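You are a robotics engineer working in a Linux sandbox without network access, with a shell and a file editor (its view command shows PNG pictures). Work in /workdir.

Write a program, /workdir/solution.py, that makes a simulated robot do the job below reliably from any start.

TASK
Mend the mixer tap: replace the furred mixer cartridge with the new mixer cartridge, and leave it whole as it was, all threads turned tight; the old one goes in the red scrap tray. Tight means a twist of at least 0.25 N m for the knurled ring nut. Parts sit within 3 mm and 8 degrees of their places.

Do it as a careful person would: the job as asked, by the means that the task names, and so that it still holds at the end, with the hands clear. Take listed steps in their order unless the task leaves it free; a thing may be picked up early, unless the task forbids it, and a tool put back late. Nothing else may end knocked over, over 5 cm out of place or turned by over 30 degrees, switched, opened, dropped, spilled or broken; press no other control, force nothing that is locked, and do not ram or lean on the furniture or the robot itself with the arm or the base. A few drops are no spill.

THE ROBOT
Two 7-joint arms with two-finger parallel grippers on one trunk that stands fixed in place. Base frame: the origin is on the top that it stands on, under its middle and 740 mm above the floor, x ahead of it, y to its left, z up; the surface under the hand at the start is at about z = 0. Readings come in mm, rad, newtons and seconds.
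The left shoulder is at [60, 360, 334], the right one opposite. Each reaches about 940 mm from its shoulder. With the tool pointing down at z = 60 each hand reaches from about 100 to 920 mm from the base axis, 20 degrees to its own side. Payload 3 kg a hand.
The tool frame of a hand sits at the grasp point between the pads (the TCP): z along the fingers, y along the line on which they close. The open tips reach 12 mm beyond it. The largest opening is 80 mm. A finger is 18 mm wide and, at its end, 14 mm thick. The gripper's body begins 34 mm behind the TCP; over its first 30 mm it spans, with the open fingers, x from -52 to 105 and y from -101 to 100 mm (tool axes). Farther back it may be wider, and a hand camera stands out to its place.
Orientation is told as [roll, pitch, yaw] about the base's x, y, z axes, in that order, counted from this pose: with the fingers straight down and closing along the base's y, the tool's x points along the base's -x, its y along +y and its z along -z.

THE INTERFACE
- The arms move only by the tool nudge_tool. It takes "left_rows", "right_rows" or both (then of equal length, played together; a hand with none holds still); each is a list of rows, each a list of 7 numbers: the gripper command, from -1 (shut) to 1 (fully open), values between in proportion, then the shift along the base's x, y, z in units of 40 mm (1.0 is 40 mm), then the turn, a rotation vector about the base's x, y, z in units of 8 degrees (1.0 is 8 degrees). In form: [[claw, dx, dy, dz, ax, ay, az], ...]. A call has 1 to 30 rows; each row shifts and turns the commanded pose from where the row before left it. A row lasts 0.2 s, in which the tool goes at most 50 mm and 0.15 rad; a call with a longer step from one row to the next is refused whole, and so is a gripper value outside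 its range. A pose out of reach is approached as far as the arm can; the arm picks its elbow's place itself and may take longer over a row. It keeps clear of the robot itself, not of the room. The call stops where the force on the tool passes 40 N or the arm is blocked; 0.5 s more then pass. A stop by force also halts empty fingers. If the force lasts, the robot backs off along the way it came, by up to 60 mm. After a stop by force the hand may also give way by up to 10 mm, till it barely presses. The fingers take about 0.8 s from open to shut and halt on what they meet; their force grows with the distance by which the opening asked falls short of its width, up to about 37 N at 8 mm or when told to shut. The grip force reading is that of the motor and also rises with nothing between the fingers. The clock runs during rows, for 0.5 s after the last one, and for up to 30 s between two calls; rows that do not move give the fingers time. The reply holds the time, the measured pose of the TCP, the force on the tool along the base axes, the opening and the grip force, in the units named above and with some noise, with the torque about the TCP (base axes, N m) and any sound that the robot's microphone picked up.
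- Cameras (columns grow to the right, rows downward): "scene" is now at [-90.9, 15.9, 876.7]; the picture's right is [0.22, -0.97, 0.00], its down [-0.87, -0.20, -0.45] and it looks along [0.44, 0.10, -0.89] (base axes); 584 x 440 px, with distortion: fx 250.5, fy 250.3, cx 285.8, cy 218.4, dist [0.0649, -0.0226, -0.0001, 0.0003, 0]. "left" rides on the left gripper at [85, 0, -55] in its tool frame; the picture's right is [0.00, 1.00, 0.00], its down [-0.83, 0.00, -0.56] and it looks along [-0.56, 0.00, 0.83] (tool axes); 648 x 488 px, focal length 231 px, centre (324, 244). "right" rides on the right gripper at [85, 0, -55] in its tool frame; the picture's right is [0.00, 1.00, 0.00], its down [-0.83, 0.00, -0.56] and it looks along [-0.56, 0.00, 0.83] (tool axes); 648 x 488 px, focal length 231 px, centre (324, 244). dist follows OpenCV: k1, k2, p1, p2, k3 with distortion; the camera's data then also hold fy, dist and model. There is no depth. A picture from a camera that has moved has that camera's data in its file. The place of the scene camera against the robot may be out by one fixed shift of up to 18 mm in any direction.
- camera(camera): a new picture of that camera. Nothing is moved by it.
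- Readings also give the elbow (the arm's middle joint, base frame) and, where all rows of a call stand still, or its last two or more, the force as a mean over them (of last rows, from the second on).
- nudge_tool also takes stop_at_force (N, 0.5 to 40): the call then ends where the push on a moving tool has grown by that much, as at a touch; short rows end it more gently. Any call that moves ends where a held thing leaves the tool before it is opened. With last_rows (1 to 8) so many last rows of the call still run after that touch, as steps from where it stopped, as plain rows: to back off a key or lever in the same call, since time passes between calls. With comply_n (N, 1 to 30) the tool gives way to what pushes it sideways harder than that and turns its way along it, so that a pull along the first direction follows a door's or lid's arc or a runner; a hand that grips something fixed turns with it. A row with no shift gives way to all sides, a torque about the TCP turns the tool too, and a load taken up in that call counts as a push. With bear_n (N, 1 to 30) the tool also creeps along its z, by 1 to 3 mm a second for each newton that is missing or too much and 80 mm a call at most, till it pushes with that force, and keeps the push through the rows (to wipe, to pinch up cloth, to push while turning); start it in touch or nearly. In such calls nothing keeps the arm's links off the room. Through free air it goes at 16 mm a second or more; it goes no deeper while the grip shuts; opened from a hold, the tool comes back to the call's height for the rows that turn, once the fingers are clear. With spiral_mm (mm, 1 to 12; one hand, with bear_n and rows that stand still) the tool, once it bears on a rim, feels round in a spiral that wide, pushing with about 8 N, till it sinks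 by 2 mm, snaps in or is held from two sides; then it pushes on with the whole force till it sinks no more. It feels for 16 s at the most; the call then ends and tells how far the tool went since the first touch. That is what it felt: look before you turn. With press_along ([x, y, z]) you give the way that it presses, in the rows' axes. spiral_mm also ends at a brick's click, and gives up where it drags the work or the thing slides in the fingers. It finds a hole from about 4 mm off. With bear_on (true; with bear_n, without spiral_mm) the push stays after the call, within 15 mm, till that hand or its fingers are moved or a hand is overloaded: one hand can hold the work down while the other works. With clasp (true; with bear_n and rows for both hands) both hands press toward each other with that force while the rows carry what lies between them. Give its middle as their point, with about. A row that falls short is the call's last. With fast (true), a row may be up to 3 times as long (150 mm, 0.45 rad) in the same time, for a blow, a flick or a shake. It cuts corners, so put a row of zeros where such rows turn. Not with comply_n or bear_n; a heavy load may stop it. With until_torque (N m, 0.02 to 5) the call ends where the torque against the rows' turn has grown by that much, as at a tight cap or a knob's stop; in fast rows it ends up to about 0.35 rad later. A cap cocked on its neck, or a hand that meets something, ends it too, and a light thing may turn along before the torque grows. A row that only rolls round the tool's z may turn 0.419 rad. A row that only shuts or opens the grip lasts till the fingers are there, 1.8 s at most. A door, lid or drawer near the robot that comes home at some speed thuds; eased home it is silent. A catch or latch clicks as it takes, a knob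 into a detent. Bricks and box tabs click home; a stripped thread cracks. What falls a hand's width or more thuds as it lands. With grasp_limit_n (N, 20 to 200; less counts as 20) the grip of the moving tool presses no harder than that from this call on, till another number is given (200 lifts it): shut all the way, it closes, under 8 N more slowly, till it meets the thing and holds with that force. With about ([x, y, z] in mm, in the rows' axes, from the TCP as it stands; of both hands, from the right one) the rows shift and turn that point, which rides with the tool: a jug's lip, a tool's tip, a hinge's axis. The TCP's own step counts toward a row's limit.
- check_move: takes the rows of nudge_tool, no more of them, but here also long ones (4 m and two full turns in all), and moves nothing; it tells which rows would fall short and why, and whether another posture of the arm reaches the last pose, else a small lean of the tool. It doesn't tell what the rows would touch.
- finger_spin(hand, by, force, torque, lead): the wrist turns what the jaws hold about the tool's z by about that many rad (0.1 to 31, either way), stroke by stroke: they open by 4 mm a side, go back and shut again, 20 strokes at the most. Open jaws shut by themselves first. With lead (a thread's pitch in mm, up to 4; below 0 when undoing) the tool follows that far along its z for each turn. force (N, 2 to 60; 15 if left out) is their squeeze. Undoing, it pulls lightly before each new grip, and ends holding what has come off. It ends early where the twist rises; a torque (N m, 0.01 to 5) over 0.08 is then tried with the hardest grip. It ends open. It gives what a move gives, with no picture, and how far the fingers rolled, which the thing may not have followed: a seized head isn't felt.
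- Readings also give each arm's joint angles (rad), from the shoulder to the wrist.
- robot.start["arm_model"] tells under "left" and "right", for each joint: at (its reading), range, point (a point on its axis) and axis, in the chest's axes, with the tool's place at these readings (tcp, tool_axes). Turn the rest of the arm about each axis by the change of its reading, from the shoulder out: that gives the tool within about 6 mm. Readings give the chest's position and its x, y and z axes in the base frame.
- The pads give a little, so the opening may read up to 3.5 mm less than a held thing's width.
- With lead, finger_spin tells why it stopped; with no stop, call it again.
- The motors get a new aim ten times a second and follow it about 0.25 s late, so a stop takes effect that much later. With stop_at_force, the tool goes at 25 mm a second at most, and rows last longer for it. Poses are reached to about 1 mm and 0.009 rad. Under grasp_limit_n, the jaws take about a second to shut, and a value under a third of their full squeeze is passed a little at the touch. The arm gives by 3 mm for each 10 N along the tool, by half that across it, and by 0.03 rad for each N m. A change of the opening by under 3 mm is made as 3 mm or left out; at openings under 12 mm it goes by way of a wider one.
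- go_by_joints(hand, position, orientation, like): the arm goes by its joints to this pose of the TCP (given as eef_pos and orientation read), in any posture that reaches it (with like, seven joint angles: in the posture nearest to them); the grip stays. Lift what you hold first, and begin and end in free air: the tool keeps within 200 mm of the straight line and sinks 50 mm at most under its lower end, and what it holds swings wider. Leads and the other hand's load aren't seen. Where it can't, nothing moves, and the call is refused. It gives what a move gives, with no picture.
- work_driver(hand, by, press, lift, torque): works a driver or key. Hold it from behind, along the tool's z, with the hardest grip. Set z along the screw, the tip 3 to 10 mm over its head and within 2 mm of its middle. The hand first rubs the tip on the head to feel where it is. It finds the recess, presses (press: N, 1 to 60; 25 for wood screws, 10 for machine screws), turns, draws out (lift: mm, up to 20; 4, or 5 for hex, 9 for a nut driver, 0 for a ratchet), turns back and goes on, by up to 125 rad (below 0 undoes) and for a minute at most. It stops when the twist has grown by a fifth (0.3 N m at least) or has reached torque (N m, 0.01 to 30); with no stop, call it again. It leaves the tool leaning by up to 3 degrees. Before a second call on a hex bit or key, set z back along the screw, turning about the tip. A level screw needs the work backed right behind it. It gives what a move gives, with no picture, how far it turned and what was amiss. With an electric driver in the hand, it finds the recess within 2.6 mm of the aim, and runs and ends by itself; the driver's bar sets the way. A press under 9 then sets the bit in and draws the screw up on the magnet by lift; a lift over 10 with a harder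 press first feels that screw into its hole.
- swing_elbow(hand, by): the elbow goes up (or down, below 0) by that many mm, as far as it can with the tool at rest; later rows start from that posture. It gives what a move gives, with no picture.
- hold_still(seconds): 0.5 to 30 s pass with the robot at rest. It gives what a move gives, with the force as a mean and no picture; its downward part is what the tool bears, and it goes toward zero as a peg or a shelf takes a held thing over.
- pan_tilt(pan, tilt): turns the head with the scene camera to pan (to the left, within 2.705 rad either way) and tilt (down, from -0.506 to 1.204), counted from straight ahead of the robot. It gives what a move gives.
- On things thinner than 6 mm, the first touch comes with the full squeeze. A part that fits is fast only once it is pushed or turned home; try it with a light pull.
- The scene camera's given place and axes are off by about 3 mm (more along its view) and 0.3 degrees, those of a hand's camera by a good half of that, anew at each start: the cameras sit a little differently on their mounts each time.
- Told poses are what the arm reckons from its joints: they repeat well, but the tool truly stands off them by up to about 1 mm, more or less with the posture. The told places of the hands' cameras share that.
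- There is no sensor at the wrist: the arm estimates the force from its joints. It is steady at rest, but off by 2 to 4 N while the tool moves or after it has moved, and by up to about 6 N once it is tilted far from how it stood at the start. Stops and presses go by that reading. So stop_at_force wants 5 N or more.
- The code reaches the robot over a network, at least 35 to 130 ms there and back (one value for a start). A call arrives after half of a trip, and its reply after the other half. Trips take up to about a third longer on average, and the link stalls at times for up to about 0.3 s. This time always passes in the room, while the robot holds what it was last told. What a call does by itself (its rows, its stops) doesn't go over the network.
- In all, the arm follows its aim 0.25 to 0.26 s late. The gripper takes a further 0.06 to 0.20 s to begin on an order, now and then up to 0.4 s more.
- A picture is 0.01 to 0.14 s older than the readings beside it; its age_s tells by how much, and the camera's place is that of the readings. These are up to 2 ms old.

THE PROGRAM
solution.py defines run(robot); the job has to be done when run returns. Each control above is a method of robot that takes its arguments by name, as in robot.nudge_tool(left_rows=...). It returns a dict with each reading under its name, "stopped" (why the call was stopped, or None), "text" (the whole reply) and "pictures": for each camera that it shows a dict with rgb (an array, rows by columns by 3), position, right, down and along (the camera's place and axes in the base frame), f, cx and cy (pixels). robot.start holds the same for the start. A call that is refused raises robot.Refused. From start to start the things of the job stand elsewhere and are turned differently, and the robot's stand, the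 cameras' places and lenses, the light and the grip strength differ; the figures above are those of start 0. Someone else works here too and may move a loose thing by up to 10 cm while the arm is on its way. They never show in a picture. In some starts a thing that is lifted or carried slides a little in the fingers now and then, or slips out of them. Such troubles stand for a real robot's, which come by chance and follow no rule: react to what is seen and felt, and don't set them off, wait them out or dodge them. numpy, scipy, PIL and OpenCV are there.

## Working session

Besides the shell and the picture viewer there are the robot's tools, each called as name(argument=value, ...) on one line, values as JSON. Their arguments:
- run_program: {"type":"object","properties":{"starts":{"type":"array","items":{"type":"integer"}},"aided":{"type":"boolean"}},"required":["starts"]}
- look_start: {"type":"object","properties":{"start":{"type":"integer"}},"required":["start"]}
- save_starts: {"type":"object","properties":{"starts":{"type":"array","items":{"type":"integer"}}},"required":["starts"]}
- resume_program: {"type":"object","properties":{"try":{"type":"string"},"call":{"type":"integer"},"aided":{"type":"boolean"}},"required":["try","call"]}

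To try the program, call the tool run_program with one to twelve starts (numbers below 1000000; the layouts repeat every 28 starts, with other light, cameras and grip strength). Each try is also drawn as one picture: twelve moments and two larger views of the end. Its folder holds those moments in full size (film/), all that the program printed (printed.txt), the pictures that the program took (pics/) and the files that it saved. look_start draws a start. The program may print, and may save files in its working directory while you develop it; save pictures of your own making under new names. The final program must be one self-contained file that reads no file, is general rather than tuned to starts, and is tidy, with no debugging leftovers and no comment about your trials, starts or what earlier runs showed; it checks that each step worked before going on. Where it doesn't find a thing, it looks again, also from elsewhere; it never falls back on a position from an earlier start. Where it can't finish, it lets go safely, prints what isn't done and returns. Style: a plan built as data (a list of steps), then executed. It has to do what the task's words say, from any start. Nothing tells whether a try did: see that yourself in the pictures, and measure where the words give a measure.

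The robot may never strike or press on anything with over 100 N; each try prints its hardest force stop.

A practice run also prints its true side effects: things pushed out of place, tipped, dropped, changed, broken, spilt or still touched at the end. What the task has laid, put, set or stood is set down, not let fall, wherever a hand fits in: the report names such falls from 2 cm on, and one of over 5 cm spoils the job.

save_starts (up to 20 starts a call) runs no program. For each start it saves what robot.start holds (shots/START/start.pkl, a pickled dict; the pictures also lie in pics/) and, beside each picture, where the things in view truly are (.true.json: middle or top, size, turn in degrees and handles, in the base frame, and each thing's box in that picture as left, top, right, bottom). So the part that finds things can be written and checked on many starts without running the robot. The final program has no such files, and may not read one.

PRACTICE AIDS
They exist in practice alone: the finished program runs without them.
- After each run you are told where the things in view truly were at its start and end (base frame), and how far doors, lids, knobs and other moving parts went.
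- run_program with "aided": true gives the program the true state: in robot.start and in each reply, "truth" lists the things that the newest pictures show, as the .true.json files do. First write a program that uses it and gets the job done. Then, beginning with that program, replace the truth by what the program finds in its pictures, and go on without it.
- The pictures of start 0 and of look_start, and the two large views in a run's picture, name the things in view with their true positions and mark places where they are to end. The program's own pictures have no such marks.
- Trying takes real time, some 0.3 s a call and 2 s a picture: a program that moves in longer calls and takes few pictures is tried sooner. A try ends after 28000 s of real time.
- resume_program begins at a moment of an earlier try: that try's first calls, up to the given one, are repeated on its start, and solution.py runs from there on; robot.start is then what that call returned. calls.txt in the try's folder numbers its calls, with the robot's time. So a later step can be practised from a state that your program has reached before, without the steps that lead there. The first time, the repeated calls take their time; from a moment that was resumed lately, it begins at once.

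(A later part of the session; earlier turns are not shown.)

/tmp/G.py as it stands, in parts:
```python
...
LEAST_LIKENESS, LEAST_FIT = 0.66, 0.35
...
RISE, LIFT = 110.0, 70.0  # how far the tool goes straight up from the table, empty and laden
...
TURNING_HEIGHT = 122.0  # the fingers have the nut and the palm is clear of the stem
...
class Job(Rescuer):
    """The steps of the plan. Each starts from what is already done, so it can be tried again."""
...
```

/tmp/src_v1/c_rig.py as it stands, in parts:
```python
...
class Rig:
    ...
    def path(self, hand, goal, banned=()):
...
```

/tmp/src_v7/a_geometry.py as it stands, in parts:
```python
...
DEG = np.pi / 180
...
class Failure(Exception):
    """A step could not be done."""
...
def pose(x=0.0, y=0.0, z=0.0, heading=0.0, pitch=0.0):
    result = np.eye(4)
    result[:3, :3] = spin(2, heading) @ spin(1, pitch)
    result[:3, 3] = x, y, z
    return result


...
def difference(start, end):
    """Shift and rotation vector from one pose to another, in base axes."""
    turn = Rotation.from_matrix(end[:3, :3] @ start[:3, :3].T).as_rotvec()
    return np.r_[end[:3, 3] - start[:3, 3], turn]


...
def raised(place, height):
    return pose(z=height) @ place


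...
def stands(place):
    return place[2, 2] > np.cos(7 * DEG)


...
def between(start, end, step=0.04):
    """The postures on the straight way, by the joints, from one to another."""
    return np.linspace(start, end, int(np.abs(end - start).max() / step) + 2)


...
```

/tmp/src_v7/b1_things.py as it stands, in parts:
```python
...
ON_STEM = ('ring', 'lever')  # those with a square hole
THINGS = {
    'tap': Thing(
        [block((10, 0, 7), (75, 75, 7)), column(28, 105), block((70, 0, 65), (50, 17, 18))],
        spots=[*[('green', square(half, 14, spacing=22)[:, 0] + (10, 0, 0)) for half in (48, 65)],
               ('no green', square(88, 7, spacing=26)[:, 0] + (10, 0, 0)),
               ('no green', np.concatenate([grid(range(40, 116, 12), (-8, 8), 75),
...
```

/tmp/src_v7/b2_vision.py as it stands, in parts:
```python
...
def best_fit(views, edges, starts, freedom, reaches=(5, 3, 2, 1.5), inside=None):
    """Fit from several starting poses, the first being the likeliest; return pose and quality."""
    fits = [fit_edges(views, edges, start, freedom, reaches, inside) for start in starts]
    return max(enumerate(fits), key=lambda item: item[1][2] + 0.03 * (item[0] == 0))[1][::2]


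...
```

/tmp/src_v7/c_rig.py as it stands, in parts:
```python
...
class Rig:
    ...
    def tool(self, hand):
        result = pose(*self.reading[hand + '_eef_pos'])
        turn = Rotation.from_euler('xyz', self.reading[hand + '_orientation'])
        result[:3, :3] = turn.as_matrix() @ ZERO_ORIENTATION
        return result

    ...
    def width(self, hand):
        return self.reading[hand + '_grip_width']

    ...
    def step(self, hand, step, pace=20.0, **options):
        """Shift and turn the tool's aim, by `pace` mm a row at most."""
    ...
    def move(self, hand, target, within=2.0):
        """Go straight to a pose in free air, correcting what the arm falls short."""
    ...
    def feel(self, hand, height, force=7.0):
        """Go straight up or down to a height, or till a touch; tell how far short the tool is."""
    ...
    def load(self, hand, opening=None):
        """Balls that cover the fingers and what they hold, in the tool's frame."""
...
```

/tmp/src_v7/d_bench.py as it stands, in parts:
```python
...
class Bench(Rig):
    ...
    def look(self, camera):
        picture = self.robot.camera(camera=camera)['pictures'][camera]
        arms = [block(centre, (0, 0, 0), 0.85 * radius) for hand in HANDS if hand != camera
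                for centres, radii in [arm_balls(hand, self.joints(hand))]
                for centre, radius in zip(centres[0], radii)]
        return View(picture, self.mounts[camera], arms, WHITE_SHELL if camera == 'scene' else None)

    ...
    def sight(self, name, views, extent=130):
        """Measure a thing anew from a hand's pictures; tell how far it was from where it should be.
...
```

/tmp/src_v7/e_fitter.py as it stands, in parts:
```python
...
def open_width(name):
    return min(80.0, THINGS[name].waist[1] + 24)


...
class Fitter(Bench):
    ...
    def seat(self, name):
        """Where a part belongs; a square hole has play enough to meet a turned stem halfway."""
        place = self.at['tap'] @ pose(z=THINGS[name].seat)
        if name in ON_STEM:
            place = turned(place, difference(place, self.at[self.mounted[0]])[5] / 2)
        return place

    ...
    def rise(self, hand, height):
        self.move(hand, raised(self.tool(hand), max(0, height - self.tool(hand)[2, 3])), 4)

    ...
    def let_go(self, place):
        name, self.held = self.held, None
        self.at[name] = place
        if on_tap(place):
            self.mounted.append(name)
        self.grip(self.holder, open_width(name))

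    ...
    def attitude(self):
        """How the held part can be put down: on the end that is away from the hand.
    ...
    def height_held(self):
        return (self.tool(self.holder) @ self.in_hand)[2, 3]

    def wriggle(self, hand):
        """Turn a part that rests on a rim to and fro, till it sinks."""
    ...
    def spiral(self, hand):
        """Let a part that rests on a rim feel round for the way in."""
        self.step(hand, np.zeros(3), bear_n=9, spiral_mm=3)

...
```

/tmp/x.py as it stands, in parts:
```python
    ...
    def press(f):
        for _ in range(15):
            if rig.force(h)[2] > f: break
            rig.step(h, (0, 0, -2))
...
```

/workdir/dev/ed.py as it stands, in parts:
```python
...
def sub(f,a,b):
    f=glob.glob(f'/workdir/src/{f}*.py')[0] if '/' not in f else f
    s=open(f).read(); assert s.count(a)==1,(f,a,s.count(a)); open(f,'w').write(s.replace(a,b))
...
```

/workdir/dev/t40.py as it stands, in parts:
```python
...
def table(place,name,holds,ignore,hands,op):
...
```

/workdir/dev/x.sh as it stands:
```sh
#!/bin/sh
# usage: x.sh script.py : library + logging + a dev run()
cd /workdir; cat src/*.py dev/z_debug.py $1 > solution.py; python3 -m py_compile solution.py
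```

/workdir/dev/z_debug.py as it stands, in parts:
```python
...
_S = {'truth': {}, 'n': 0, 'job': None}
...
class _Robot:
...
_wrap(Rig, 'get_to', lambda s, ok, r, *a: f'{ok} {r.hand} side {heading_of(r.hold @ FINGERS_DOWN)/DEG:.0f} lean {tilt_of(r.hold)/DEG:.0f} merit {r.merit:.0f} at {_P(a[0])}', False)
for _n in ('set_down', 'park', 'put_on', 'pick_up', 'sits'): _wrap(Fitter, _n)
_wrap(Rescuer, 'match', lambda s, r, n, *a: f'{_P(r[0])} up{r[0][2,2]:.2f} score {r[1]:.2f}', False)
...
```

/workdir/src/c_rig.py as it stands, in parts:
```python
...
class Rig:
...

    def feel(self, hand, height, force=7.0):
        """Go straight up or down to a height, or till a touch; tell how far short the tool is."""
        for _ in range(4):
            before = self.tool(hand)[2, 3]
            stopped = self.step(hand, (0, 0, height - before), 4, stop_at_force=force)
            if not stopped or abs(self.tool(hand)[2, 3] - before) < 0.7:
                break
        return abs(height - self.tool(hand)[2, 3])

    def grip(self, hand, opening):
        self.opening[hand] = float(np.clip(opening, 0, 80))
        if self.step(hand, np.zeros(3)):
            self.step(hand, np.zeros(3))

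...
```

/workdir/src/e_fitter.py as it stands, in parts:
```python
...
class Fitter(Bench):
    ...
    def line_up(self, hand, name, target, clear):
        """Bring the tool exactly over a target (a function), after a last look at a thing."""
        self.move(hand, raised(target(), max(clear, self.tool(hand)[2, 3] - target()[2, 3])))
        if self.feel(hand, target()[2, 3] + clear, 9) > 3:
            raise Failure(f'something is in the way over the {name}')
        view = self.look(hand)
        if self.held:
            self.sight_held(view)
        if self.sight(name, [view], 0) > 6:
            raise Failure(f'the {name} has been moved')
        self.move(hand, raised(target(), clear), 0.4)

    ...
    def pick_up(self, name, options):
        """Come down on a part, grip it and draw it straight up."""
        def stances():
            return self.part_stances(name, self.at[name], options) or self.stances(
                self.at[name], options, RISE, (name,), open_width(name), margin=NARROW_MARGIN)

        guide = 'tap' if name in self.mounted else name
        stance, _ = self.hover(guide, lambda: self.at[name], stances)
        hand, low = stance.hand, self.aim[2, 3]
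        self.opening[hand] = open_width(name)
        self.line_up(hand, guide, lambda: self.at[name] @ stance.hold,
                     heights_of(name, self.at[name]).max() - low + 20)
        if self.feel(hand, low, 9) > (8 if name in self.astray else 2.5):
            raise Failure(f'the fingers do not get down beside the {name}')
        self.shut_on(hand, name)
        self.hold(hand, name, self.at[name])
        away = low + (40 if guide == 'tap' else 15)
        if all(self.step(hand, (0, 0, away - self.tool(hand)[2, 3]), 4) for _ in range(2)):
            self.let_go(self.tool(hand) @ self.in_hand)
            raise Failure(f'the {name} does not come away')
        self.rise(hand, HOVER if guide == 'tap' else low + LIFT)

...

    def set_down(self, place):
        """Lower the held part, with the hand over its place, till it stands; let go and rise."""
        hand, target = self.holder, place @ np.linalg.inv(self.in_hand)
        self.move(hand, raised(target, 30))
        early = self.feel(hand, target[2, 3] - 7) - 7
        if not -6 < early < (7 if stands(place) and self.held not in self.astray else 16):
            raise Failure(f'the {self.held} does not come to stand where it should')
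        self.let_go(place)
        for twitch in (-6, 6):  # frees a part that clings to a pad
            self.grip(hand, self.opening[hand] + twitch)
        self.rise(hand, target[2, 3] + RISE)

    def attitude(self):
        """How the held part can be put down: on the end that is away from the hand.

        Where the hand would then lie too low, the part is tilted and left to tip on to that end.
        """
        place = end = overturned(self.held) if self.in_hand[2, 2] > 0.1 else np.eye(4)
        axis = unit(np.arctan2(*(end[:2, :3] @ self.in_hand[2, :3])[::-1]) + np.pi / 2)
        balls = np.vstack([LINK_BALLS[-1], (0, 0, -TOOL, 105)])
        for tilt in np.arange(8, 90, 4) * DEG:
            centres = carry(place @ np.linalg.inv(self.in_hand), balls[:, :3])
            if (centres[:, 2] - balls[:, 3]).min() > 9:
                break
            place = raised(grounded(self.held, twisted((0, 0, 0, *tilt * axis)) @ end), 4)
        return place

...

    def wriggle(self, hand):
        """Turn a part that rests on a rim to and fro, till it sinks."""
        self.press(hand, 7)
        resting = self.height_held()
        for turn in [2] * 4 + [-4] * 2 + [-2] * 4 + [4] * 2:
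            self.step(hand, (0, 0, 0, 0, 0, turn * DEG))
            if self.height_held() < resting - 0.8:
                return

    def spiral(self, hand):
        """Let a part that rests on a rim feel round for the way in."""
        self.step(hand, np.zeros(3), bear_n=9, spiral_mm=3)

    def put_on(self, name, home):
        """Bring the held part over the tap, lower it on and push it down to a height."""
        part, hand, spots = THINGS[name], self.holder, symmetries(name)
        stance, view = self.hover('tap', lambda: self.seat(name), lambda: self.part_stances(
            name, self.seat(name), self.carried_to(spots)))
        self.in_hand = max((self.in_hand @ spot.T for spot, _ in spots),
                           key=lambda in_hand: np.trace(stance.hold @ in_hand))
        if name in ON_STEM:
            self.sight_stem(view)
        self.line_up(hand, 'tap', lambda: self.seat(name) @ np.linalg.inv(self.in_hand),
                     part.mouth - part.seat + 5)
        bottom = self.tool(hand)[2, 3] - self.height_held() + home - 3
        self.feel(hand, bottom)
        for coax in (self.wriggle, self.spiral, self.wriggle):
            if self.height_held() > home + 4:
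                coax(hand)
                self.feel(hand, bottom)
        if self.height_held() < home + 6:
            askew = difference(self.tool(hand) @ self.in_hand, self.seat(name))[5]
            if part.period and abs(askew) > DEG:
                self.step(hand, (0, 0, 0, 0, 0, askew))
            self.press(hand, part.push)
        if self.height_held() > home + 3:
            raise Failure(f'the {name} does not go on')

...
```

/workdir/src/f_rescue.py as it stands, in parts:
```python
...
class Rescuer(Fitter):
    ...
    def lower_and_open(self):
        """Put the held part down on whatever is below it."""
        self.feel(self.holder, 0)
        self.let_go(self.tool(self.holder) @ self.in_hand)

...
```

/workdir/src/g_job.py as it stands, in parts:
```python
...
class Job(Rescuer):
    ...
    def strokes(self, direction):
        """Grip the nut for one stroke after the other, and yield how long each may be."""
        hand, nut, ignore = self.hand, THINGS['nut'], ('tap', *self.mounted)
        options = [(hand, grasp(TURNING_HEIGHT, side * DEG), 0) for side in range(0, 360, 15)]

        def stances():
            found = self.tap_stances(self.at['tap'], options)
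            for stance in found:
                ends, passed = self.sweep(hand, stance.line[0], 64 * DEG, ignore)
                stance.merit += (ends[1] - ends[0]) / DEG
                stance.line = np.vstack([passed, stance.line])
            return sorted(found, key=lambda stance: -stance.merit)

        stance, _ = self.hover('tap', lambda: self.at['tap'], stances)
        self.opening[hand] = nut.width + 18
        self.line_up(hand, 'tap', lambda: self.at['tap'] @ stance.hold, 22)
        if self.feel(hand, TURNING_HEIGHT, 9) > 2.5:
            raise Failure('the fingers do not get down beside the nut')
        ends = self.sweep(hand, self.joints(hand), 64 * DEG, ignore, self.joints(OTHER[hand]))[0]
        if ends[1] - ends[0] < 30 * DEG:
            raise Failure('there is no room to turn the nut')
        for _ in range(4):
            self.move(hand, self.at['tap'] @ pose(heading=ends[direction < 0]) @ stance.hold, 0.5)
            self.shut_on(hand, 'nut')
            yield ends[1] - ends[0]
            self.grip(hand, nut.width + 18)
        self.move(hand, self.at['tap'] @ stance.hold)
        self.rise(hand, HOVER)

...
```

```bash
cd /workdir && grep -v "^      " runs/040_start68/log.txt | sed -n '/put the lever on/,$p' | sed -n '/>> put_on/,$p' | cut -c1-190 | head -120
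```

```text
>> put_on lever
#536 nudge r g0 d[  0.    0.  127.8] r[0. 0. 0.] n7  -> t811.2 p[ 439.2 -269.5  215.5] o[  0.11   0.   149.71] F[-1.9 -0.4 -2.5] M-0.12 w47.7  
#537 nudge r g0 d[-269.45  399.43    0.  ] r[ 0.11 -0.03 32.27] n25  -> t816.8 p[169.6 130.7 214.9] o[  -0.29    0.17 -178.02] F[-0.2 -1.6  0.9] M0.05 w47.7  
    get_to True right side 180 lean 0 merit 33 at [169.7 130.1 132.0 h-178.0 t0.0] 0.2s
#539 PIC right 
    sight_held in hand [ 0.44  0.3  16.61]  2.1s
    sight [169.5 130.0 0.0 h-177.6 t0.0] moved 0.3  0.8s
    sight_stem STEM  0.1s
#540 nudge r g0 d[  0.     0.   -39.29] r[0. 0. 0.] n10 stop_at_force=9 -> t822.4 p[169.4 131.  176.4] o[  -0.29    0.11 -178.08] F[-1.1  0.7  1.3] M-0.01 w47.7  
#541 PIC right 
    sight_held in hand [ 0.39 -0.14 17.  ]  2.6s
    sight [169.2 130.1 0.0 h-177.7 t0.0] moved 0.4  0.1s
#542 nudge r g0 d[-0.3  -0.56 -0.24] r[-0.33  0.23 -0.01] n1  -> t825.9 p[169.6 130.1 175.9] o[   0.17   -0.4  -178.13] F[-2.   0.9  1.2] M-0.04 w47.7  
#543 nudge r g0 d[-0.42 -0.02  0.06] r[-0.04 -0.07  0.02] n1  -> t826.6 p[168.5 130.2 176.4] o[   0.17   -0.4  -178.13] F[-1.8  1.   1.2] M-0.06 w47.7  
#544 nudge r g0 d[ 0.24 -0.08 -0.24] r[-0.04 -0.07  0.02] n1  -> t827.4 p[169.7 129.9 176. ] o[   0.17   -0.4  -178.13] F[-1.5  0.8  1.5] M-0.04 w47.7  
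#545 nudge r g0 d[-0.48  0.1  -0.  ] r[-0.04 -0.07  0.02] n1  -> t828.3 p[168.4 129.9 176.4] o[   0.23    0.17 -177.96] F[-1.8  1.3  1. ] M-0.06 w47.7  
#546 nudge r g0 d[  0.    0.  -30.4] r[0. 0. 0.] n8 stop_at_force=7.0 -> t829.9 p[169.4 130.3 164.8] o[   0.23    0.17 -178.08] F[-0.7  1.4  1.3] M-0.08 w47.7  STOP stopped in row 5 (right h
#547 nudge r g0 d[  0.    0.  -18.8] r[0. 0. 0.] n5 stop_at_force=7.0 -> t830.9 p[169.5 130.4 164.7] o[   0.23    0.17 -178.08] F[-1.   2.   2.1] M-0.08 w47.7  STOP stopped in row 2 (right h
#548 nudge r g0 d[-0.1   0.2  -0.98] r[0. 0. 0.] n1  -> t831.7 p[169.4 130.4 164.8] o[   0.23    0.17 -178.08] F[1.  1.7 2.4] M-0.08 w47.7  
#549 nudge r g0 d[ 0.1   0.17 -0.92] r[0. 0. 0.] n1  -> t832.4 p[169.4 130.5 164.8] o[   0.23    0.29 -178.08] F[0.9 1.  4.6] M-0.08 w47.7  
#550 nudge r g0 d[ 0.09  0.1  -0.6 ] r[0. 0. 0.] n1  -> t833.2 p[169.4 130.5 164.7] o[   0.23    0.29 -178.08] F[ 0.9 -0.4  7.1] M-0.08 w47.7  
#551 nudge r g0 d[0. 0. 0.] r[0. 0. 2.] n1  -> t833.9 p[169.6 130.4 164.7] o[   0.17    0.23 -176.41] F[ 0.7 -0.7  7.2] M-0.15 w47.7  
#552 nudge r g0 d[0. 0. 0.] r[0. 0. 2.] n1  -> t834.7 p[169.9 130.2 164.6] o[   0.11   -0.11 -174.52] F[-0.5 -0.4  6. ] M-0.12 w47.7  
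#553 nudge r g0 d[0. 0. 0.] r[0. 0. 2.] n1  -> t835.4 p[170.  130.5 163.3] o[   0.4     0.17 -172.4 ] F[0.3 1.  4.4] M-0.25 w47.7  
#554 nudge r g0 d[  0.    0.  -17.3] r[0. 0. 0.] n5 stop_at_force=7.0 -> t836.4 p[170.  130.5 163.1] o[   0.4     0.29 -172.75] F[ 0.9  2.3 -0.6] M-0.22 w47.7  STOP stopped in row 2 (right h
#555 nudge r g0 d[0. 0. 0.] r[0. 0. 0.] n1 bear_n=9 spiral_mm=3 -> t840.9 p[170.  130.  161.9] o[  -0.4     0.11 -172.92] F[-1.6  3.1  0.8] M-0.2 w47.7  STOP stopped in row 1 (right hand): i
#556 nudge r g0 d[  0.    0.  -15.9] r[0. 0. 0.] n4 stop_at_force=7.0 -> t841.8 p[170.  130.1 161.8] o[  -0.29    0.11 -172.92] F[-1.7  1.6  1.2] M-0.2 w47.7  STOP stopped in row 2 (right ha
#557 nudge r g0 d[-0.17  0.16 -1.16] r[0. 0. 0.] n1  -> t842.6 p[170.  130.1 161.8] o[  -0.29    0.11 -172.92] F[-2.2  0.6  3.7] M-0.2 w47.7  
#558 nudge r g0 d[-0.22  0.06 -0.66] r[0. 0. 0.] n1  -> t843.3 p[170.  130.1 161.6] o[  -0.29    0.11 -172.92] F[-1.9  0.8  3.7] M-0.19 w47.7  
#559 nudge r g0 d[-0.19  0.08 -0.66] r[0. 0. 0.] n1  -> t844.1 p[170.  130.1 161.5] o[  -0.4     0.11 -172.92] F[ 0.1 -0.2  6.2] M-0.19 w47.7  
#560 nudge r g0 d[ 0.01 -0.02 -0.6 ] r[0. 0. 0.] n1  -> t844.8 p[170.1 130.2 161.3] o[  -0.4     0.11 -172.92] F[0.2 0.1 5.8] M-0.19 w47.7  
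#561 nudge r g0 d[ 0.02  0.01 -0.6 ] r[0. 0. 0.] n1  -> t845.6 p[170.1 130.2 161.1] o[  -0.4     0.11 -172.92] F[-0.1 -1.   8.5] M-0.19 w47.7  
#562 nudge r g0 d[0. 0. 0.] r[0. 0. 2.] n1  -> t846.3 p[170.1 130.2 160.9] o[  -0.4     0.29 -171.2 ] F[-0.6 -0.3  7.3] M-0.42 w47.7  
#563 nudge r g0 d[0. 0. 0.] r[0. 0. 2.] n1  -> t847.1 p[170.1 130.2 160.8] o[  -0.52   -0.11 -169.71] F[-0.5  0.   6.4] M-0.57 w47.7  
#564 nudge r g0 d[0. 0. 0.] r[0. 0. 2.] n1  -> t847.9 p[169.2 130.  160.4] o[  -0.46   -0.06 -167.59] F[-2.3 -0.8  6.9] M-0.57 w47.7  
#565 nudge r g0 d[0. 0. 0.] r[0. 0. 2.] n1  -> t848.6 p[169.6 130.1 160.1] o[  -0.52    0.   -165.7 ] F[-2.  -1.8  5.7] M-0.49 w47.7  
#566 nudge r g0 d[  0.    0.  -14.1] r[0. 0. 0.] n4 stop_at_force=7.0 -> t849.6 p[169.8 130.1 159.6] o[  -0.52    0.   -165.58] F[-2.1 -0.1 -2.3] M-0.32 w47.5  STOP stopped in row 2 (right h
FAILED Failure('the lever does not go on') ['install:1920', 'put_on:1627']
#567 nudge r g0 d[ 0.   0.  55.4] r[0. 0. 0.] n3  -> t850.8 p[169.5 130.3 216. ] o[  -0.17    0.   -164.5 ] F[-2.8 -1.5  0.7] M0.06 w47.5  
===== put the lever on
>> put_on lever
#568 nudge r g0 d[-0.59 -0.23 -1.  ] r[ -0.46   0.22 -13.6 ] n2  -> t851.9 p[169.1 130.2 214.6] o[   0.29   -0.29 -178.19] F[ 0.5 -0.8 -0.6] M0.0 w47.5  
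    get_to True right side 180 lean 0 merit -7 at [169.2 130.1 132.0 h-177.7 t0.0] 0.0s
#570 PIC right 
    sight_held in hand [ 0.63 -0.1  16.25]  1.5s
    sight [168.1 130.4 0.0 h-176.3 t0.0] moved 1.1  0.5s
    sight_stem STEM  0.1s
#571 nudge r g0 d[-0.8   0.06  0.  ] r[0.08 0.4  8.04] n2  -> t855.4 p[167.8 130.6 214.8] o[   0.23   -0.69 -170.  ] F[-0.1  0.7 -0.5] M0.06 w47.5  
#572 nudge r g0 d[  0.     0.   -39.54] r[0. 0. 0.] n10 stop_at_force=9 -> t858.0 p[168.1 129.9 174.2] o[   0.17   -0.8  -170.11] F[ 0.  -1.4  2. ] M0.1 w47.5  
#573 PIC right 
    sight_held in hand [ 0.74  0.31 15.8 ]  1.6s
    sight [168.1 130.2 0.0 h-176.4 t0.0] moved 0.2  0.1s
#574 nudge r g0 d[-0.31  0.34  0.37] r[0.04 0.07 0.51] n1  -> t860.5 p[168.2 130.9 175. ] o[   0.17   -0.69 -169.54] F[-0.8 -2.2  1. ] M0.06 w47.5  
#575 nudge r g0 d[-0.37 -0.26 -0.11] r[0.02 0.14 0.16] n1  -> t861.2 p[168.2 130.9 175. ] o[   0.17   -0.69 -169.6 ] F[-1.1 -2.1  0.9] M0.05 w47.5  
#576 nudge r g0 d[-0.37 -0.26 -0.11] r[0.02 0.14 0.2 ] n1  -> t862.0 p[166.9 129.7 175.1] o[   0.11   -1.26 -169.14] F[-1.1 -0.4 -0.3] M0.04 w47.5  
#577 nudge r g0 d[ 0.41  0.46 -0.17] r[ 0.05 -0.21 -0.08] n1  -> t862.7 p[166.9 130.7 174.7] o[   0.17   -0.69 -169.6 ] F[-0.8 -0.3 -1.3] M0.05 w47.5  
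#578 nudge r g0 d[  0.     0.   -29.89] r[0. 0. 0.] n8 stop_at_force=7.0 -> t864.2 p[168.4 130.6 164.2] o[   0.17   -0.69 -169.6 ] F[-0.4  0.3  0.7] M0.0 w47.5  STOP stopped in row 5 (right 
#579 nudge r g0 d[  0.     0.   -19.39] r[0. 0. 0.] n5 stop_at_force=7.0 -> t865.2 p[167.9 130.5 164.6] o[   0.17   -0.57 -169.6 ] F[0.7 0.  1.2] M-0.05 w47.5  STOP stopped in row 2 (right h
#580 nudge r g0 d[ 0.07  0.   -1.16] r[0. 0. 0.] n1  -> t866.0 p[168.3 130.7 164.1] o[   0.17   -0.57 -169.6 ] F[1.2 0.3 3.1] M-0.06 w47.5  
#581 nudge r g0 d[ 0.12  0.03 -0.78] r[0. 0. 0.] n1  -> t866.7 p[168.3 130.8 164. ] o[   0.23   -0.52 -169.71] F[ 2.3 -1.2  7.2] M-0.09 w47.5  
#582 nudge r g0 d[0. 0. 0.] r[0. 0. 2.] n1  -> t867.5 p[168.6 130.6 164. ] o[   0.11   -0.52 -167.48] F[ 3.  -2.3  7.5] M-0.07 w47.5  
#583 nudge r g0 d[0. 0. 0.] r[0. 0. 2.] n1  -> t868.2 p[168.6 130.6 164.1] o[   0.11   -0.52 -165.41] F[ 3.1 -2.3  6.7] M-0.13 w47.5  
#584 nudge r g0 d[0. 0. 0.] r[0. 0. 2.] n1  -> t869.0 p[168.7 130.6 164.2] o[   0.     -0.52 -163.41] F[ 2.3 -1.7  6.3] M-0.13 w47.5  
#585 nudge r g0 d[0. 0. 0.] r[0. 0. 2.] n1  -> t869.7 p[168.7 130.5 164.3] o[  -0.11   -0.63 -161.52] F[ 2.8 -0.8  5.6] M-0.07 w47.5  
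#586 nudge r g0 d[0. 0. 0.] r[ 0.  0. -4.] n1  -> t870.5 p[168.6 130.6 164.1] o[  -0.17   -0.8  -165.53] F[ 2.7 -1.5  6.4] M-0.05 w47.5  
#587 nudge r g0 d[0. 0. 0.] r[ 0.  0. -4.] n1  -> t871.2 p[168.2 130.4 162.6] o[  -0.17   -0.52 -169.42] F[ 2.   0.5 -0.2] M0.0 w47.5  
#588 nudge r g0 d[  0.     0.   -17.79] r[0. 0. 0.] n5 stop_at_force=7.0 -> t872.9 p[168.3 130.8 149.5] o[  -0.17   -0.52 -169.31] F[-0.2 -2.2  3. ] M0.11 w47.5  STOP stopped in row 5 (right
#589 nudge r g0 d[ 0.    0.   -4.69] r[0. 0. 0.] n2 stop_at_force=7.0 -> t874.0 p[168.3 130.8 149.5] o[  -0.17   -0.52 -169.31] F[-0.3 -2.2  2.6] M0.08 w47.5  STOP stopped in row 2 (right ha
#590 nudge r g0 d[-0.03 -0.22 -1.48] r[0. 0. 0.] n1  -> t874.8 p[168.3 130.8 149.5] o[  -0.17   -0.52 -169.42] F[ 1.9 -2.7  4.5] M0.07 w47.5  
#591 nudge r g0 d[ 0.19 -0.27 -1.1 ] r[0. 0. 0.] n1  -> t875.5 p[168.3 130.8 149.4] o[  -0.29   -0.52 -169.42] F[ 1.8 -0.7  6.1] M0.07 w47.5  
#592 nudge r g0 d[ 0.18 -0.07 -0.78] r[0. 0. 0.] n1  -> t876.3 p[168.3 130.8 149.4] o[  -0.29   -0.4  -169.31] F[-0.9 -2.1  9. ] M0.07 w47.5  
#593 nudge r g0 d[-0.09 -0.21 -0.6 ] r[0. 0. 0.] n1  -> t877.0 p[168.3 130.8 149.4] o[  -0.29   -0.4  -169.31] F[ 1.9 -3.  11.7] M0.1 w47.5  
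#594 nudge r g72 d[0. 0. 0.] r[0. 0. 0.] n1  -> t879.0 p[168.3 130.8 149.4] o[  -0.17   -0.52 -169.31] F[-0.4 -1.2  1.8] M0.1 w71.6  
>> sits lever
#595 nudge r g72 d[ 0.   0.  40.6] r[0. 0. 0.] n3  -> t880.1 p[168.  129.7 186.1] o[  -0.17   -0.52 -169.42] F[-1.1  1.2 -0.3] M-0.06 w71.6  
#596 PIC right 
    sight [168.1 130.4 0.0 h-176.4 t0.0] moved 0.1  0.1s
#597 nudge r g72 d[ 0.   0.  28.9] r[0. 0. 0.] n2  -> t881.6 p[167.2 129.7 214.6] o[  -0.17   -0.52 -169.31] F[-1.8  1.1  0.7] M-0.14 w71.6  
===== take the hands away
#598 go_by l  -> t884.2 p[-51.1 664.6 779.6] o[ 0.    0.11 64.29] F[1.1 0.3 0.4] M0.08 w79.9 q[-1.86 -0.2  -0.04  1.   -0.01  2.34 -0.79] 
#599 go_by r  -> t887.2 p[ 593.7 -234.9  415.9] o[  0.57   1.72 103.13] F[-0.2 -2.6  1.4] M0.02 w71.6 q[-0.23 -0.04  0.47  1.89 -0.01  1.29 -1.57] 
#600 go_by r  -> t888.5 p[ 575.9 -490.3  510.5] o[ 0.29  2.01 65.09] F[-0.9 -0.5  2.6] M-0.01 w71.6 q[-0.44 -0.07  0.2   1.7  -0.02  1.53 -1.38] 
#601 go_by r  -> t890.4 p[ 343.5 -737.5  638.3] o[-0.52  1.72 11.8 ] F[-0.5  1.   1.8] M-0.09 w71.6 q[-1.12 -0.13  0.18  1.42 -0.01  1.86 -1.15] 
#602 go_by r  -> t893.0 p[ -50.2 -665.   779.5] o[ -0.17   0.17 -64.  ] F[-2.6 -0.9  2.3] M0.02 w71.6 q[-1.82 -0.2  -0.06  1.   -0.02  2.34 -0.78] 
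```

```bash
cd /workdir && grep -n "feel(" src/*.py && python3 - <<'EOF'
import sys; sys.path.insert(0,'dev')
from ed import *
sub('c_', '''    def feel(self, hand, height, force=7.0):
        """Go straight up or down to a height, or till a touch; tell how far short the tool is."""
        for _ in range(4):
            before = self.tool(hand)[2, 3]
            stopped = self.step(hand, (0, 0, height - before), 4, stop_at_force=force)
''','''    def feel(self, hand, height, force=9.0, pace=4.0):
        """Go straight up or down to a height, or till a touch; tell how far short the tool is."""
        for _ in range(4):
            before = self.tool(hand)[2, 3]
            stopped = self.step(hand, (0, 0, height - before), pace, stop_at_force=force)
''')
sub('c_', '''    def grip(self, hand, opening):''','''    def touch_down(self, hand, height):
        """The same, softly, where a touch is to be expected."""
        return self.feel(hand, height, 7.0, 2.0)

    def grip(self, hand, opening):''')
sub('e_', "self.feel(hand, target()[2, 3] + clear, 9) > 3", "self.feel(hand, target()[2, 3] + clear) > 3")
sub('e_', "self.feel(hand, low, 9) >", "self.feel(hand, low) >")
sub('g_', "self.feel(hand, TURNING_HEIGHT, 9)", "self.feel(hand, TURNING_HEIGHT)")
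sub('f_', "self.feel(self.holder, 0)", "self.touch_down(self.holder, 0)")
between('e_', "    def set_down(self, place):", "    def attitude(self):", '''    def clings(self, name):
        """Look whether a part that has been let go has come up with one of the open pads."""
        hand, aside = self.holder, (self.width(self.holder) - self.held_width) / 2
        starts = [self.at[name]] + [self.tool(hand) @ pose(y=y) @ self.in_hand
                                    for y in (-aside, aside)]
        seen, quality = best_fit([self.look(hand)], THINGS[name].edges, starts,
                                 (2, 2, 2, 0.04, 0.04, 0.08))
        return quality > LEAST_FIT and seen[2, 3] > self.at[name][2, 3] + 9

    def draw_off(self, hand, name):
        """Lift the open fingers off a part; if it clings to a pad, push it off on the table."""
        low = self.tool(hand)
        for _ in range(3 * stands(self.at[name])):
            self.move(hand, raised(low, 18))
            if not self.clings(name):
                break
            self.touch_down(hand, low[2, 3])
            self.grip(hand, self.held_width + 8)
            self.press(hand, 28)
            self.grip(hand, open_width(name))
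        self.rise(hand, low[2, 3] + RISE)

    def set_down(self, place):
        """Lower the held part, with the hand over its place, till it stands; let go and rise."""
        name, hand, target = self.held, self.holder, place @ np.linalg.inv(self.in_hand)
        self.move(hand, raised(target, 30))
        early = self.touch_down(hand, target[2, 3] - 7) - 7
        if not -6 < early < (7 if stands(place) and name not in self.astray else 16):
            raise Failure(f'the {name} does not come to stand where it should')
        self.let_go(place)
        self.draw_off(hand, name)

''')
between('e_', "    def wriggle(self, hand):", "    def spiral(self, hand):", '''    def wriggle(self, hand):
        """Press on a part that rests on a rim, and turn it to and fro till it sinks."""
        resting, askew = self.height_held(), 0
        self.press(hand, 7)
        for angle in (2, 4, 0, -2, -4, 0, 4, 6, 8, 0, -6, -8, 0):
            if self.height_held() < resting - 1.2:
                break
            self.step(hand, (0, 0, 0, 0, 0, (angle - askew) * DEG))
            askew = angle
        if askew and self.held in ON_STEM:  # a square hole binds unless it is turned back
            self.step(hand, (0, 0, 0, 0, 0, -askew * DEG), until_torque=0.25)

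''')
sub('e_', '''        self.feel(hand, bottom)
        for coax in (self.wriggle, self.spiral, self.wriggle):
            if self.height_held() > home + 4:
                coax(hand)
                self.feel(hand, bottom)
        if self.height_held() < home + 6:
            askew = difference(self.tool(hand) @ self.in_hand, self.seat(name))[5]
            if part.period and abs(askew) > DEG:
                self.step(hand, (0, 0, 0, 0, 0, askew))
            self.press(hand, part.push)
''','''        self.touch_down(hand, bottom)
        for coax in (self.wriggle, self.spiral, self.wriggle):
            if self.height_held() > home + 4:
                coax(hand)
                self.touch_down(hand, bottom)
        if self.height_held() < home + 6:
            self.press(hand, part.push)
''')
EOF
grep -n "feel(\|touch_down(" src/*.py; grep -n "def stands" -A4 src/a_geometry.py; grep -n "def pose" -A8 src/a_geometry.py; sed -i "s/for _n in ('set_down', 'park', 'put_on', 'pick_up', 'sits'): _wrap(Fitter, _n)/for _n in ('set_down', 'park', 'put_on', 'pick_up', 'sits'): _wrap(Fitter, _n)\n_wrap(Fitter, 'clings', lambda s, r, *a: f'CLING={r}', False)/" dev/z_debug.py; ./build.sh
```

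```text
src/c_rig.py:95:    def feel(self, hand, height, force=7.0):
src/e_fitter.py:98:        if self.feel(hand, target()[2, 3] + clear, 9) > 3:
src/e_fitter.py:147:        if self.feel(hand, low, 9) > (8 if name in self.astray else 2.5):
src/e_fitter.py:165:        early = self.feel(hand, target[2, 3] - 7) - 7
src/e_fitter.py:291:        self.feel(hand, bottom)
src/e_fitter.py:295:                self.feel(hand, bottom)
src/f_rescue.py:61:        self.feel(self.holder, 0)
src/g_job.py:100:        if self.feel(hand, TURNING_HEIGHT, 9) > 2.5:
src/g_job.py:128:                    if self.feel(hand, self.tool(hand)[2, 3] + 10, 8) < 3:
src/c_rig.py:95:    def feel(self, hand, height, force=9.0, pace=4.0):
src/c_rig.py:104:    def touch_down(self, hand, height):
src/c_rig.py:106:        return self.feel(hand, height, 7.0, 2.0)
src/e_fitter.py:98:        if self.feel(hand, target()[2, 3] + clear) > 3:
src/e_fitter.py:147:        if self.feel(hand, low) > (8 if name in self.astray else 2.5):
src/e_fitter.py:177:            self.touch_down(hand, low[2, 3])
src/e_fitter.py:187:        early = self.touch_down(hand, target[2, 3] - 7) - 7
src/e_fitter.py:314:        self.touch_down(hand, bottom)
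src/e_fitter.py:318:                self.touch_down(hand, bottom)
src/f_rescue.py:61:        self.touch_down(self.holder, 0)
src/g_job.py:100:        if self.feel(hand, TURNING_HEIGHT) > 2.5:
src/g_job.py:128:                    if self.feel(hand, self.tool(hand)[2, 3] + 10, 8) < 3:
85:def stands(place):
86-    return place[2, 2] > np.cos(7 * DEG)
87-
88-
89-def apart(a, b):
40:def pose(x=0.0, y=0.0, z=0.0, heading=0.0, pitch=0.0):
41-    result = np.eye(4)
42-    result[:3, :3] = spin(2, heading) @ spin(1, pitch)
43-    result[:3, 3] = x, y, z
44-    return result
45-
46-
47-def twisted(step):
48-    """The pose made of a shift and a rotation vector."""
2187 solution.py
```

```bash
cd /workdir && python3 - <<'EOF'
import pickle, numpy as np
P=pickle.load(open('runs/040_start61/pics.pkl','rb'))
p=[p for p in P if p['n']==52][0]
open('/tmp/x1.py','w').write(f'''
def run(robot):
    job = Job(_Robot(robot)); _S['job'] = job
    job.mounts['right'] = np.array({p['mount'].tolist()})
    job.in_hand = np.array({p['in_hand'].tolist()})
    job.held, job.holder, job.held_width = 'lever', 'right', 47.3
    job.opening['right'] = 0
    job.let_go(np.array({p['at']['lever'].tolist()}))
    job.draw_off('right', 'lever')
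    print(job.sight('lever', [job.look('right')], 20))
''')
EOF
dev/x.sh /tmp/x1.py
```

```text
(no output)
```

resume_program(try="040_start61", call=47, aided=true)

```text
start 61: the program ran to its end; ended at 125 s after 41 calls; force stops 0; side effects: none; picture: runs/046_start61/film.png
truly, at the start (base frame, mm): mixer tap middle [106.0, 169.0, 53.0], turned -80.0 degrees; new mixer cartridge middle [216.0, 414.0, 44.0], turned -91.0 degrees; tap lever middle [105.0, 169.0, 150.0], turned -80.0 degrees; chrome shroud middle [133.0, 174.0, 109.0], turned -80.0 degrees; red scrap tray top [213.0, -27.0, 4.0], turned -91.0 degrees; leaflet middle [460.0, 148.0, 133.0], turned -77.0 degrees; grey spares tray middle [218.0, 414.0, 6.0], turned -91.0 degrees
truly, at the end (base frame, mm): mixer tap middle [106.0, 169.0, 53.0], turned -80.0 degrees; new mixer cartridge middle [216.0, 414.0, 44.0], turned -91.0 degrees; stop ring middle [133.0, 174.0, 132.0], turned -80.0 degrees; tap lever middle [283.0, 196.0, 18.0], turned 179.0 degrees; chrome shroud middle [133.0, 174.0, 109.0], turned -80.0 degrees; furred mixer cartridge middle [131.0, 174.0, 115.0], turned -80.0 degrees; red scrap tray top [213.0, -27.0, 4.0], turned -91.0 degrees; leaflet middle [460.0, 148.0, 133.0], turned -77.0 degrees; red scrap tray middle [213.0, -27.0, 15.0], turned -91.0 degrees; grey spares tray middle [218.0, 414.0, 6.0], turned -91.0 degrees
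2.596968179370641
```

```bash
cd /workdir && cut -c1-200 runs/046_start61/log.txt
```

```text
#1 nudge r g72 d[0. 0. 0.] r[0. 0. 0.] n1  -> t86.8 p[280.4 170.8  15.6] o[-1.09 -1.03 52.08] F[ 0.1 -0.5 -0.5] M-0.11 w71.4  
#2 nudge r g72 d[ 0.  0. 18.] r[0. 0. 0.] n1  -> t87.6 p[280.1 170.5  33. ] o[-1.09 -1.03 52.08] F[ 0.5 -0.5 -2.8] M-0.16 w71.4  
#3 PIC right tap(133,174,0,h-170,t0) new c(217,414,4,h-181,t0) ring(133,174,127,h-170,t0) lever(289,162,20,h90,t2) shrou(133,174,93,h-170,t0) old c(132,174,75,h-170,t0) scrap(213,-27,0,h-181,t0) leafl
      fit [280.0 170.0 0.0 h90.0 t0.0] -> [278.6 171.3 1.0 h92.3 t3.4] q0.14 
      fit [289.1 161.7 17.5 h89.8 t0.3] -> [289.1 162.6 18.1 h89.9 t1.6] q0.71 
      fit [270.1 176.5 17.0 h89.8 t0.3] -> [271.9 176.7 16.0 h87.4 t0.9] q0.16 
    clings CLING=True 0.8s
#4 nudge r g72 d[  0.    0.  -17.4] r[0. 0. 0.] n9 stop_at_force=7.0 -> t90.8 p[279.9 170.5  16.2] o[-1.03 -0.97 52.08] F[ 0.6  0.3 -2.1] M0.06 w71.4  
#5 nudge r g55 d[0. 0. 0.] r[0. 0. 0.] n1  -> t91.8 p[279.9 170.5  15.9] o[-1.09 -0.97 52.08] F[ 0.4  0.2 -1.2] M0.06 w55.4  
#6 nudge r g55 d[ 0.04  0.02 -1.5 ] r[0. 0. 0.] n1  -> t92.6 p[280.  170.6  15.7] o[-1.09 -0.97 52.08] F[ 0.4 -0.2  1.2] M0.06 w55.4  
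#7 nudge r g55 d[ 0.04 -0.02 -1.5 ] r[0. 0. 0.] n1  -> t93.3 p[280.3 170.5  15.7] o[-1.2  -0.86 52.08] F[-0.1 -0.6  4.1] M0.05 w55.4  
#8 nudge r g55 d[-0.01 -0.06 -1.5 ] r[0. 0. 0.] n1  -> t94.1 p[280.2 170.7  15.6] o[-1.32 -1.09 52.48] F[-1.5 -1.9  6.9] M0.03 w55.4  
#9 nudge r g55 d[-0.15 -0.19 -1.5 ] r[0. 0. 0.] n1  -> t94.9 p[280.4 170.7  15.5] o[-1.43 -1.2  52.43] F[-1.8 -1.  10.6] M0.03 w55.3  
#10 nudge r g55 d[-0.18 -0.1  -1.5 ] r[0. 0. 0.] n1  -> t95.7 p[280.3 170.8  15.5] o[-1.49 -1.32 52.43] F[-0.9 -1.2 12.5] M0.06 w55.4  
#11 nudge r g55 d[-0.09 -0.12 -1.5 ] r[0. 0. 0.] n1  -> t96.4 p[280.3 171.   15.4] o[-1.72 -1.32 52.43] F[-2.  -2.8 16.9] M0.03 w55.4  
#12 nudge r g55 d[-0.2  -0.28 -1.5 ] r[0. 0. 0.] n1  -> t97.2 p[280.3 171.1  15.2] o[-1.83 -1.32 52.31] F[-2.7 -4.1 19.6] M-0.02 w55.4  
#13 nudge r g55 d[-0.27 -0.41 -1.5 ] r[0. 0. 0.] n1  -> t98.0 p[280.5 171.1  15.2] o[-1.89 -1.43 52.31] F[-2.4 -2.6 21.1] M0.0 w55.4  
#14 nudge r g55 d[-0.24 -0.26 -1.38] r[0. 0. 0.] n1  -> t98.7 p[280.4 171.2  15.1] o[-2.01 -1.55 52.31] F[-1.3 -3.8 25.1] M0.0 w55.6  
#15 nudge r g55 d[-0.13 -0.38 -0.6 ] r[0. 0. 0.] n1  -> t99.5 p[280.5 171.2  15.1] o[-2.01 -1.55 52.2 ] F[-0.4 -1.5 24.5] M0.06 w55.4  
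#16 nudge r g55 d[-0.04 -0.15 -0.7 ] r[0. 0. 0.] n1  -> t100.2 p[280.5 171.2  15.1] o[-2.01 -1.55 52.2 ] F[-1.  -2.2 26.7] M0.04 w55.6  
#17 nudge r g55 d[-0.1  -0.22 -0.6 ] r[0. 0. 0.] n1  -> t101.0 p[280.5 171.3  15.1] o[-2.12 -1.6  52.2 ] F[-1.3 -3.2 28.9] M0.02 w55.6  
#18 nudge r g72 d[0. 0. 0.] r[0. 0. 0.] n1  -> t103.0 p[280.4 171.2  15.5] o[-2.41 -1.2  52.2 ] F[-0.4  0.5 -0.6] M-0.02 w71.3  
#19 nudge r g72 d[ 0.   -0.24 18.1 ] r[ 0.4   1.15 -0.05] n1  -> t103.9 p[279.  168.1  19. ] o[ 0.17 -0.92 52.2 ] F[ 0.1  0.6 -2.1] M-0.09 w71.4  
#20 nudge r g72 d[ 0.84  2.7  14.6 ] r[-0.41 -1.07 -0.08] n1  -> t104.6 p[279.6 170.7  33.7] o[-0.97 -0.97 52.2 ] F[ 0.8  0.1 -2.7] M-0.16 w71.4  
#21 PIC right tap(133,174,0,h-170,t0) new c(217,414,4,h-181,t0) ring(133,174,127,h-170,t0) lever(289,162,20,h90,t2) shrou(133,174,93,h-170,t0) old c(132,174,75,h-170,t0) scrap(213,-27,0,h-181,t0) leaf
      fit [280.0 170.0 0.0 h90.0 t0.0] -> [278.9 170.7 0.2 h90.1 t0.8] q0.12 
      fit [288.6 161.9 18.1 h89.9 t0.3] -> [288.8 162.7 18.6 h89.9 t2.0] q0.71 
      fit [269.6 176.7 17.7 h89.9 t0.3] -> [271.4 176.0 18.7 h89.4 t1.1] q0.15 
    clings CLING=True 0.8s
#22 nudge r g72 d[  0.    0.  -18.1] r[0. 0. 0.] n10 stop_at_force=7.0 -> t108.1 p[279.4 170.8  16.1] o[-0.92 -0.97 52.2 ] F[ 0.9  0.2 -0.5] M-0.02 w71.4  
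#23 nudge r g55 d[0. 0. 0.] r[0. 0. 0.] n1  -> t109.2 p[279.5 170.8  16. ] o[-0.92 -0.97 52.2 ] F[1.1 0.1 0.2] M-0.02 w55.4  
#24 nudge r g55 d[ 0.11  0.01 -1.5 ] r[0. 0. 0.] n1  -> t110.0 p[279.9 171.   15.7] o[-0.97 -0.92 52.2 ] F[1.3 0.2 2.5] M-0.01 w55.4  
#25 nudge r g55 d[ 0.13  0.02 -1.5 ] r[0. 0. 0.] n1  -> t110.8 p[279.9 171.1  15.6] o[-1.2  -0.92 52.2 ] F[ 0.4 -2.3  7.9] M-0.03 w55.4  
#26 nudge r g55 d[ 0.04 -0.23 -1.5 ] r[0. 0. 0.] n1  -> t111.5 p[280.  171.1  15.5] o[-1.32 -0.97 52.08] F[-0.3 -3.3 10.5] M-0.08 w55.4  
#27 nudge r g55 d[-0.03 -0.33 -1.5 ] r[0. 0. 0.] n1  -> t112.3 p[280.1 171.1  15.5] o[-1.38 -1.09 52.08] F[-0.5 -1.6 12. ] M-0.09 w55.4  
#28 nudge r g55 d[-0.05 -0.16 -1.5 ] r[0. 0. 0.] n1  -> t113.1 p[280.1 171.1  15.3] o[-1.6  -1.09 52.08] F[0.9 0.4 5.6] M-0.04 w55.4  
#29 nudge r g55 d[ 0.09  0.04 -1.5 ] r[0. 0. 0.] n1  -> t113.8 p[280.2 170.8  13. ] o[-0.11 -0.97 52.31] F[-0.6 -2.7 13.4] M0.1 w55.2  
#30 nudge r g55 d[-0.06 -0.27 -1.5 ] r[0. 0. 0.] n1  -> t114.6 p[280.2 170.8  12.9] o[ 0.   -0.92 52.31] F[-0.7 -4.3 16.4] M0.11 w55.2  
#31 nudge r g55 d[-0.07 -0.43 -1.5 ] r[0. 0. 0.] n1  -> t115.4 p[280.2 170.8  12.9] o[ 0.   -0.97 52.37] F[-1.1 -3.5 20.3] M0.09 w55.0  
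#32 nudge r g55 d[-0.11 -0.35 -1.5 ] r[0. 0. 0.] n1  -> t116.2 p[280.2 170.8  12.9] o[ 0.   -0.97 52.37] F[-1.5 -4.6 22.7] M0.1 w55.0  
#33 nudge r g55 d[-0.15 -0.46 -1.06] r[0. 0. 0.] n1  -> t116.9 p[280.2 170.8  12.9] o[ 0.   -0.97 52.37] F[-1.9 -5.7 25.2] M0.12 w55.0  
#34 nudge r g55 d[-0.19 -0.57 -0.6 ] r[0. 0. 0.] n1  -> t117.7 p[280.2 170.8  12.9] o[ 0.   -1.09 52.37] F[ 0.1 -3.4 26.1] M0.11 w55.0  
#35 nudge r g55 d[ 0.01 -0.34 -0.6 ] r[0. 0. 0.] n1  -> t118.5 p[280.2 170.8  12.9] o[ 0.   -1.09 52.37] F[-0.3 -4.6 28.8] M0.12 w55.0  
#36 nudge r g72 d[0. 0. 0.] r[0. 0. 0.] n1  -> t120.5 p[279.4 170.7  12.9] o[ 0.   -1.09 52.37] F[0.7 1.1 1. ] M-0.14 w71.4  
#37 nudge r g72 d[ 0.6   0.06 20.7 ] r[-0.43 -0.5  -0.18] n2  -> t121.5 p[279.4 167.2  20.7] o[-1.38 -1.38 51.91] F[ 0.4  0.9 -0.9] M-0.2 w71.4  
#38 nudge r g72 d[ 0.6  3.6 12.9] r[-0.06  0.26  0.11] n1  -> t122.2 p[280.1 170.8  34. ] o[-1.38 -1.38 51.91] F[-0.6 -0.2 -1. ] M-0.19 w71.4  
#39 PIC right tap(133,174,0,h-170,t0) new c(217,414,4,h-181,t0) ring(133,174,127,h-170,t0) lever(283,168,0,h89,t0) shrou(133,174,93,h-170,t0) old c(132,174,75,h-170,t0) scrap(213,-27,0,h-181,t0) leafl
      fit [280.0 170.0 0.0 h90.0 t0.0] -> [282.0 168.0 0.4 h89.5 t0.3] q0.83 
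      fit [289.2 162.0 18.5 h89.6 t0.5] -> [291.1 165.1 18.0 h88.2 t3.3] q0.23 
      fit [270.3 176.8 17.9 h89.6 t0.5] -> [273.5 178.1 17.1 h92.7 t4.2] q0.17 
    clings CLING=False 0.8s
#40 nudge r g72 d[ 0.   0.  91.6] r[0. 0. 0.] n5  -> t124.6 p[280.1 171.2 125.2] o[-1.38 -1.09 52.31] F[ 1.4  0.3 -0.9] M-0.1 w71.4  
#41 PIC right tap(133,174,0,h-170,t0) new c(217,414,4,h-181,t0) ring(133,174,127,h-170,t0) lever(283,168,0,h89,t0) shrou(133,174,93,h-170,t0) old c(132,174,75,h-170,t0) scrap(213,-27,0,h-181,t0) leafl
      search [281.9 168.1 0.0 h89.2 t0.0] s1.10
      fit [280.0 170.0 0.0 h90.0 t0.0] -> [282.1 168.5 0.0 h89.7 t0.0] q0.73 
      fit [281.9 168.1 0.0 h89.2 t0.0] -> [282.1 168.5 0.0 h89.7 t0.0] q0.73 
      fit [281.9 168.1 0.0 h85.2 t0.0] -> [282.1 168.5 0.0 h89.7 t0.0] q0.73 
      fit [281.9 168.1 0.0 h93.2 t0.0] -> [282.1 168.5 0.0 h89.7 t0.0] q0.73 
    sight [282.1 168.5 0.0 h89.7 t0.0] moved 2.6 ERR lever: -0.4 0.5 0.0 0.7 tilt 0 1.2s
```

```bash
cd /workdir && sed -i 's/for _ in range(3 \* stands(self.at\[name\])):/for _ in range(6 if stands(self.at[name]) else 0):/' src/e_fitter.py && grep -n "range(6 if" src/e_fitter.py && ./build.sh
```

```text
173:        for _ in range(6 if stands(self.at[name]) else 0):
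2187 solution.py
```

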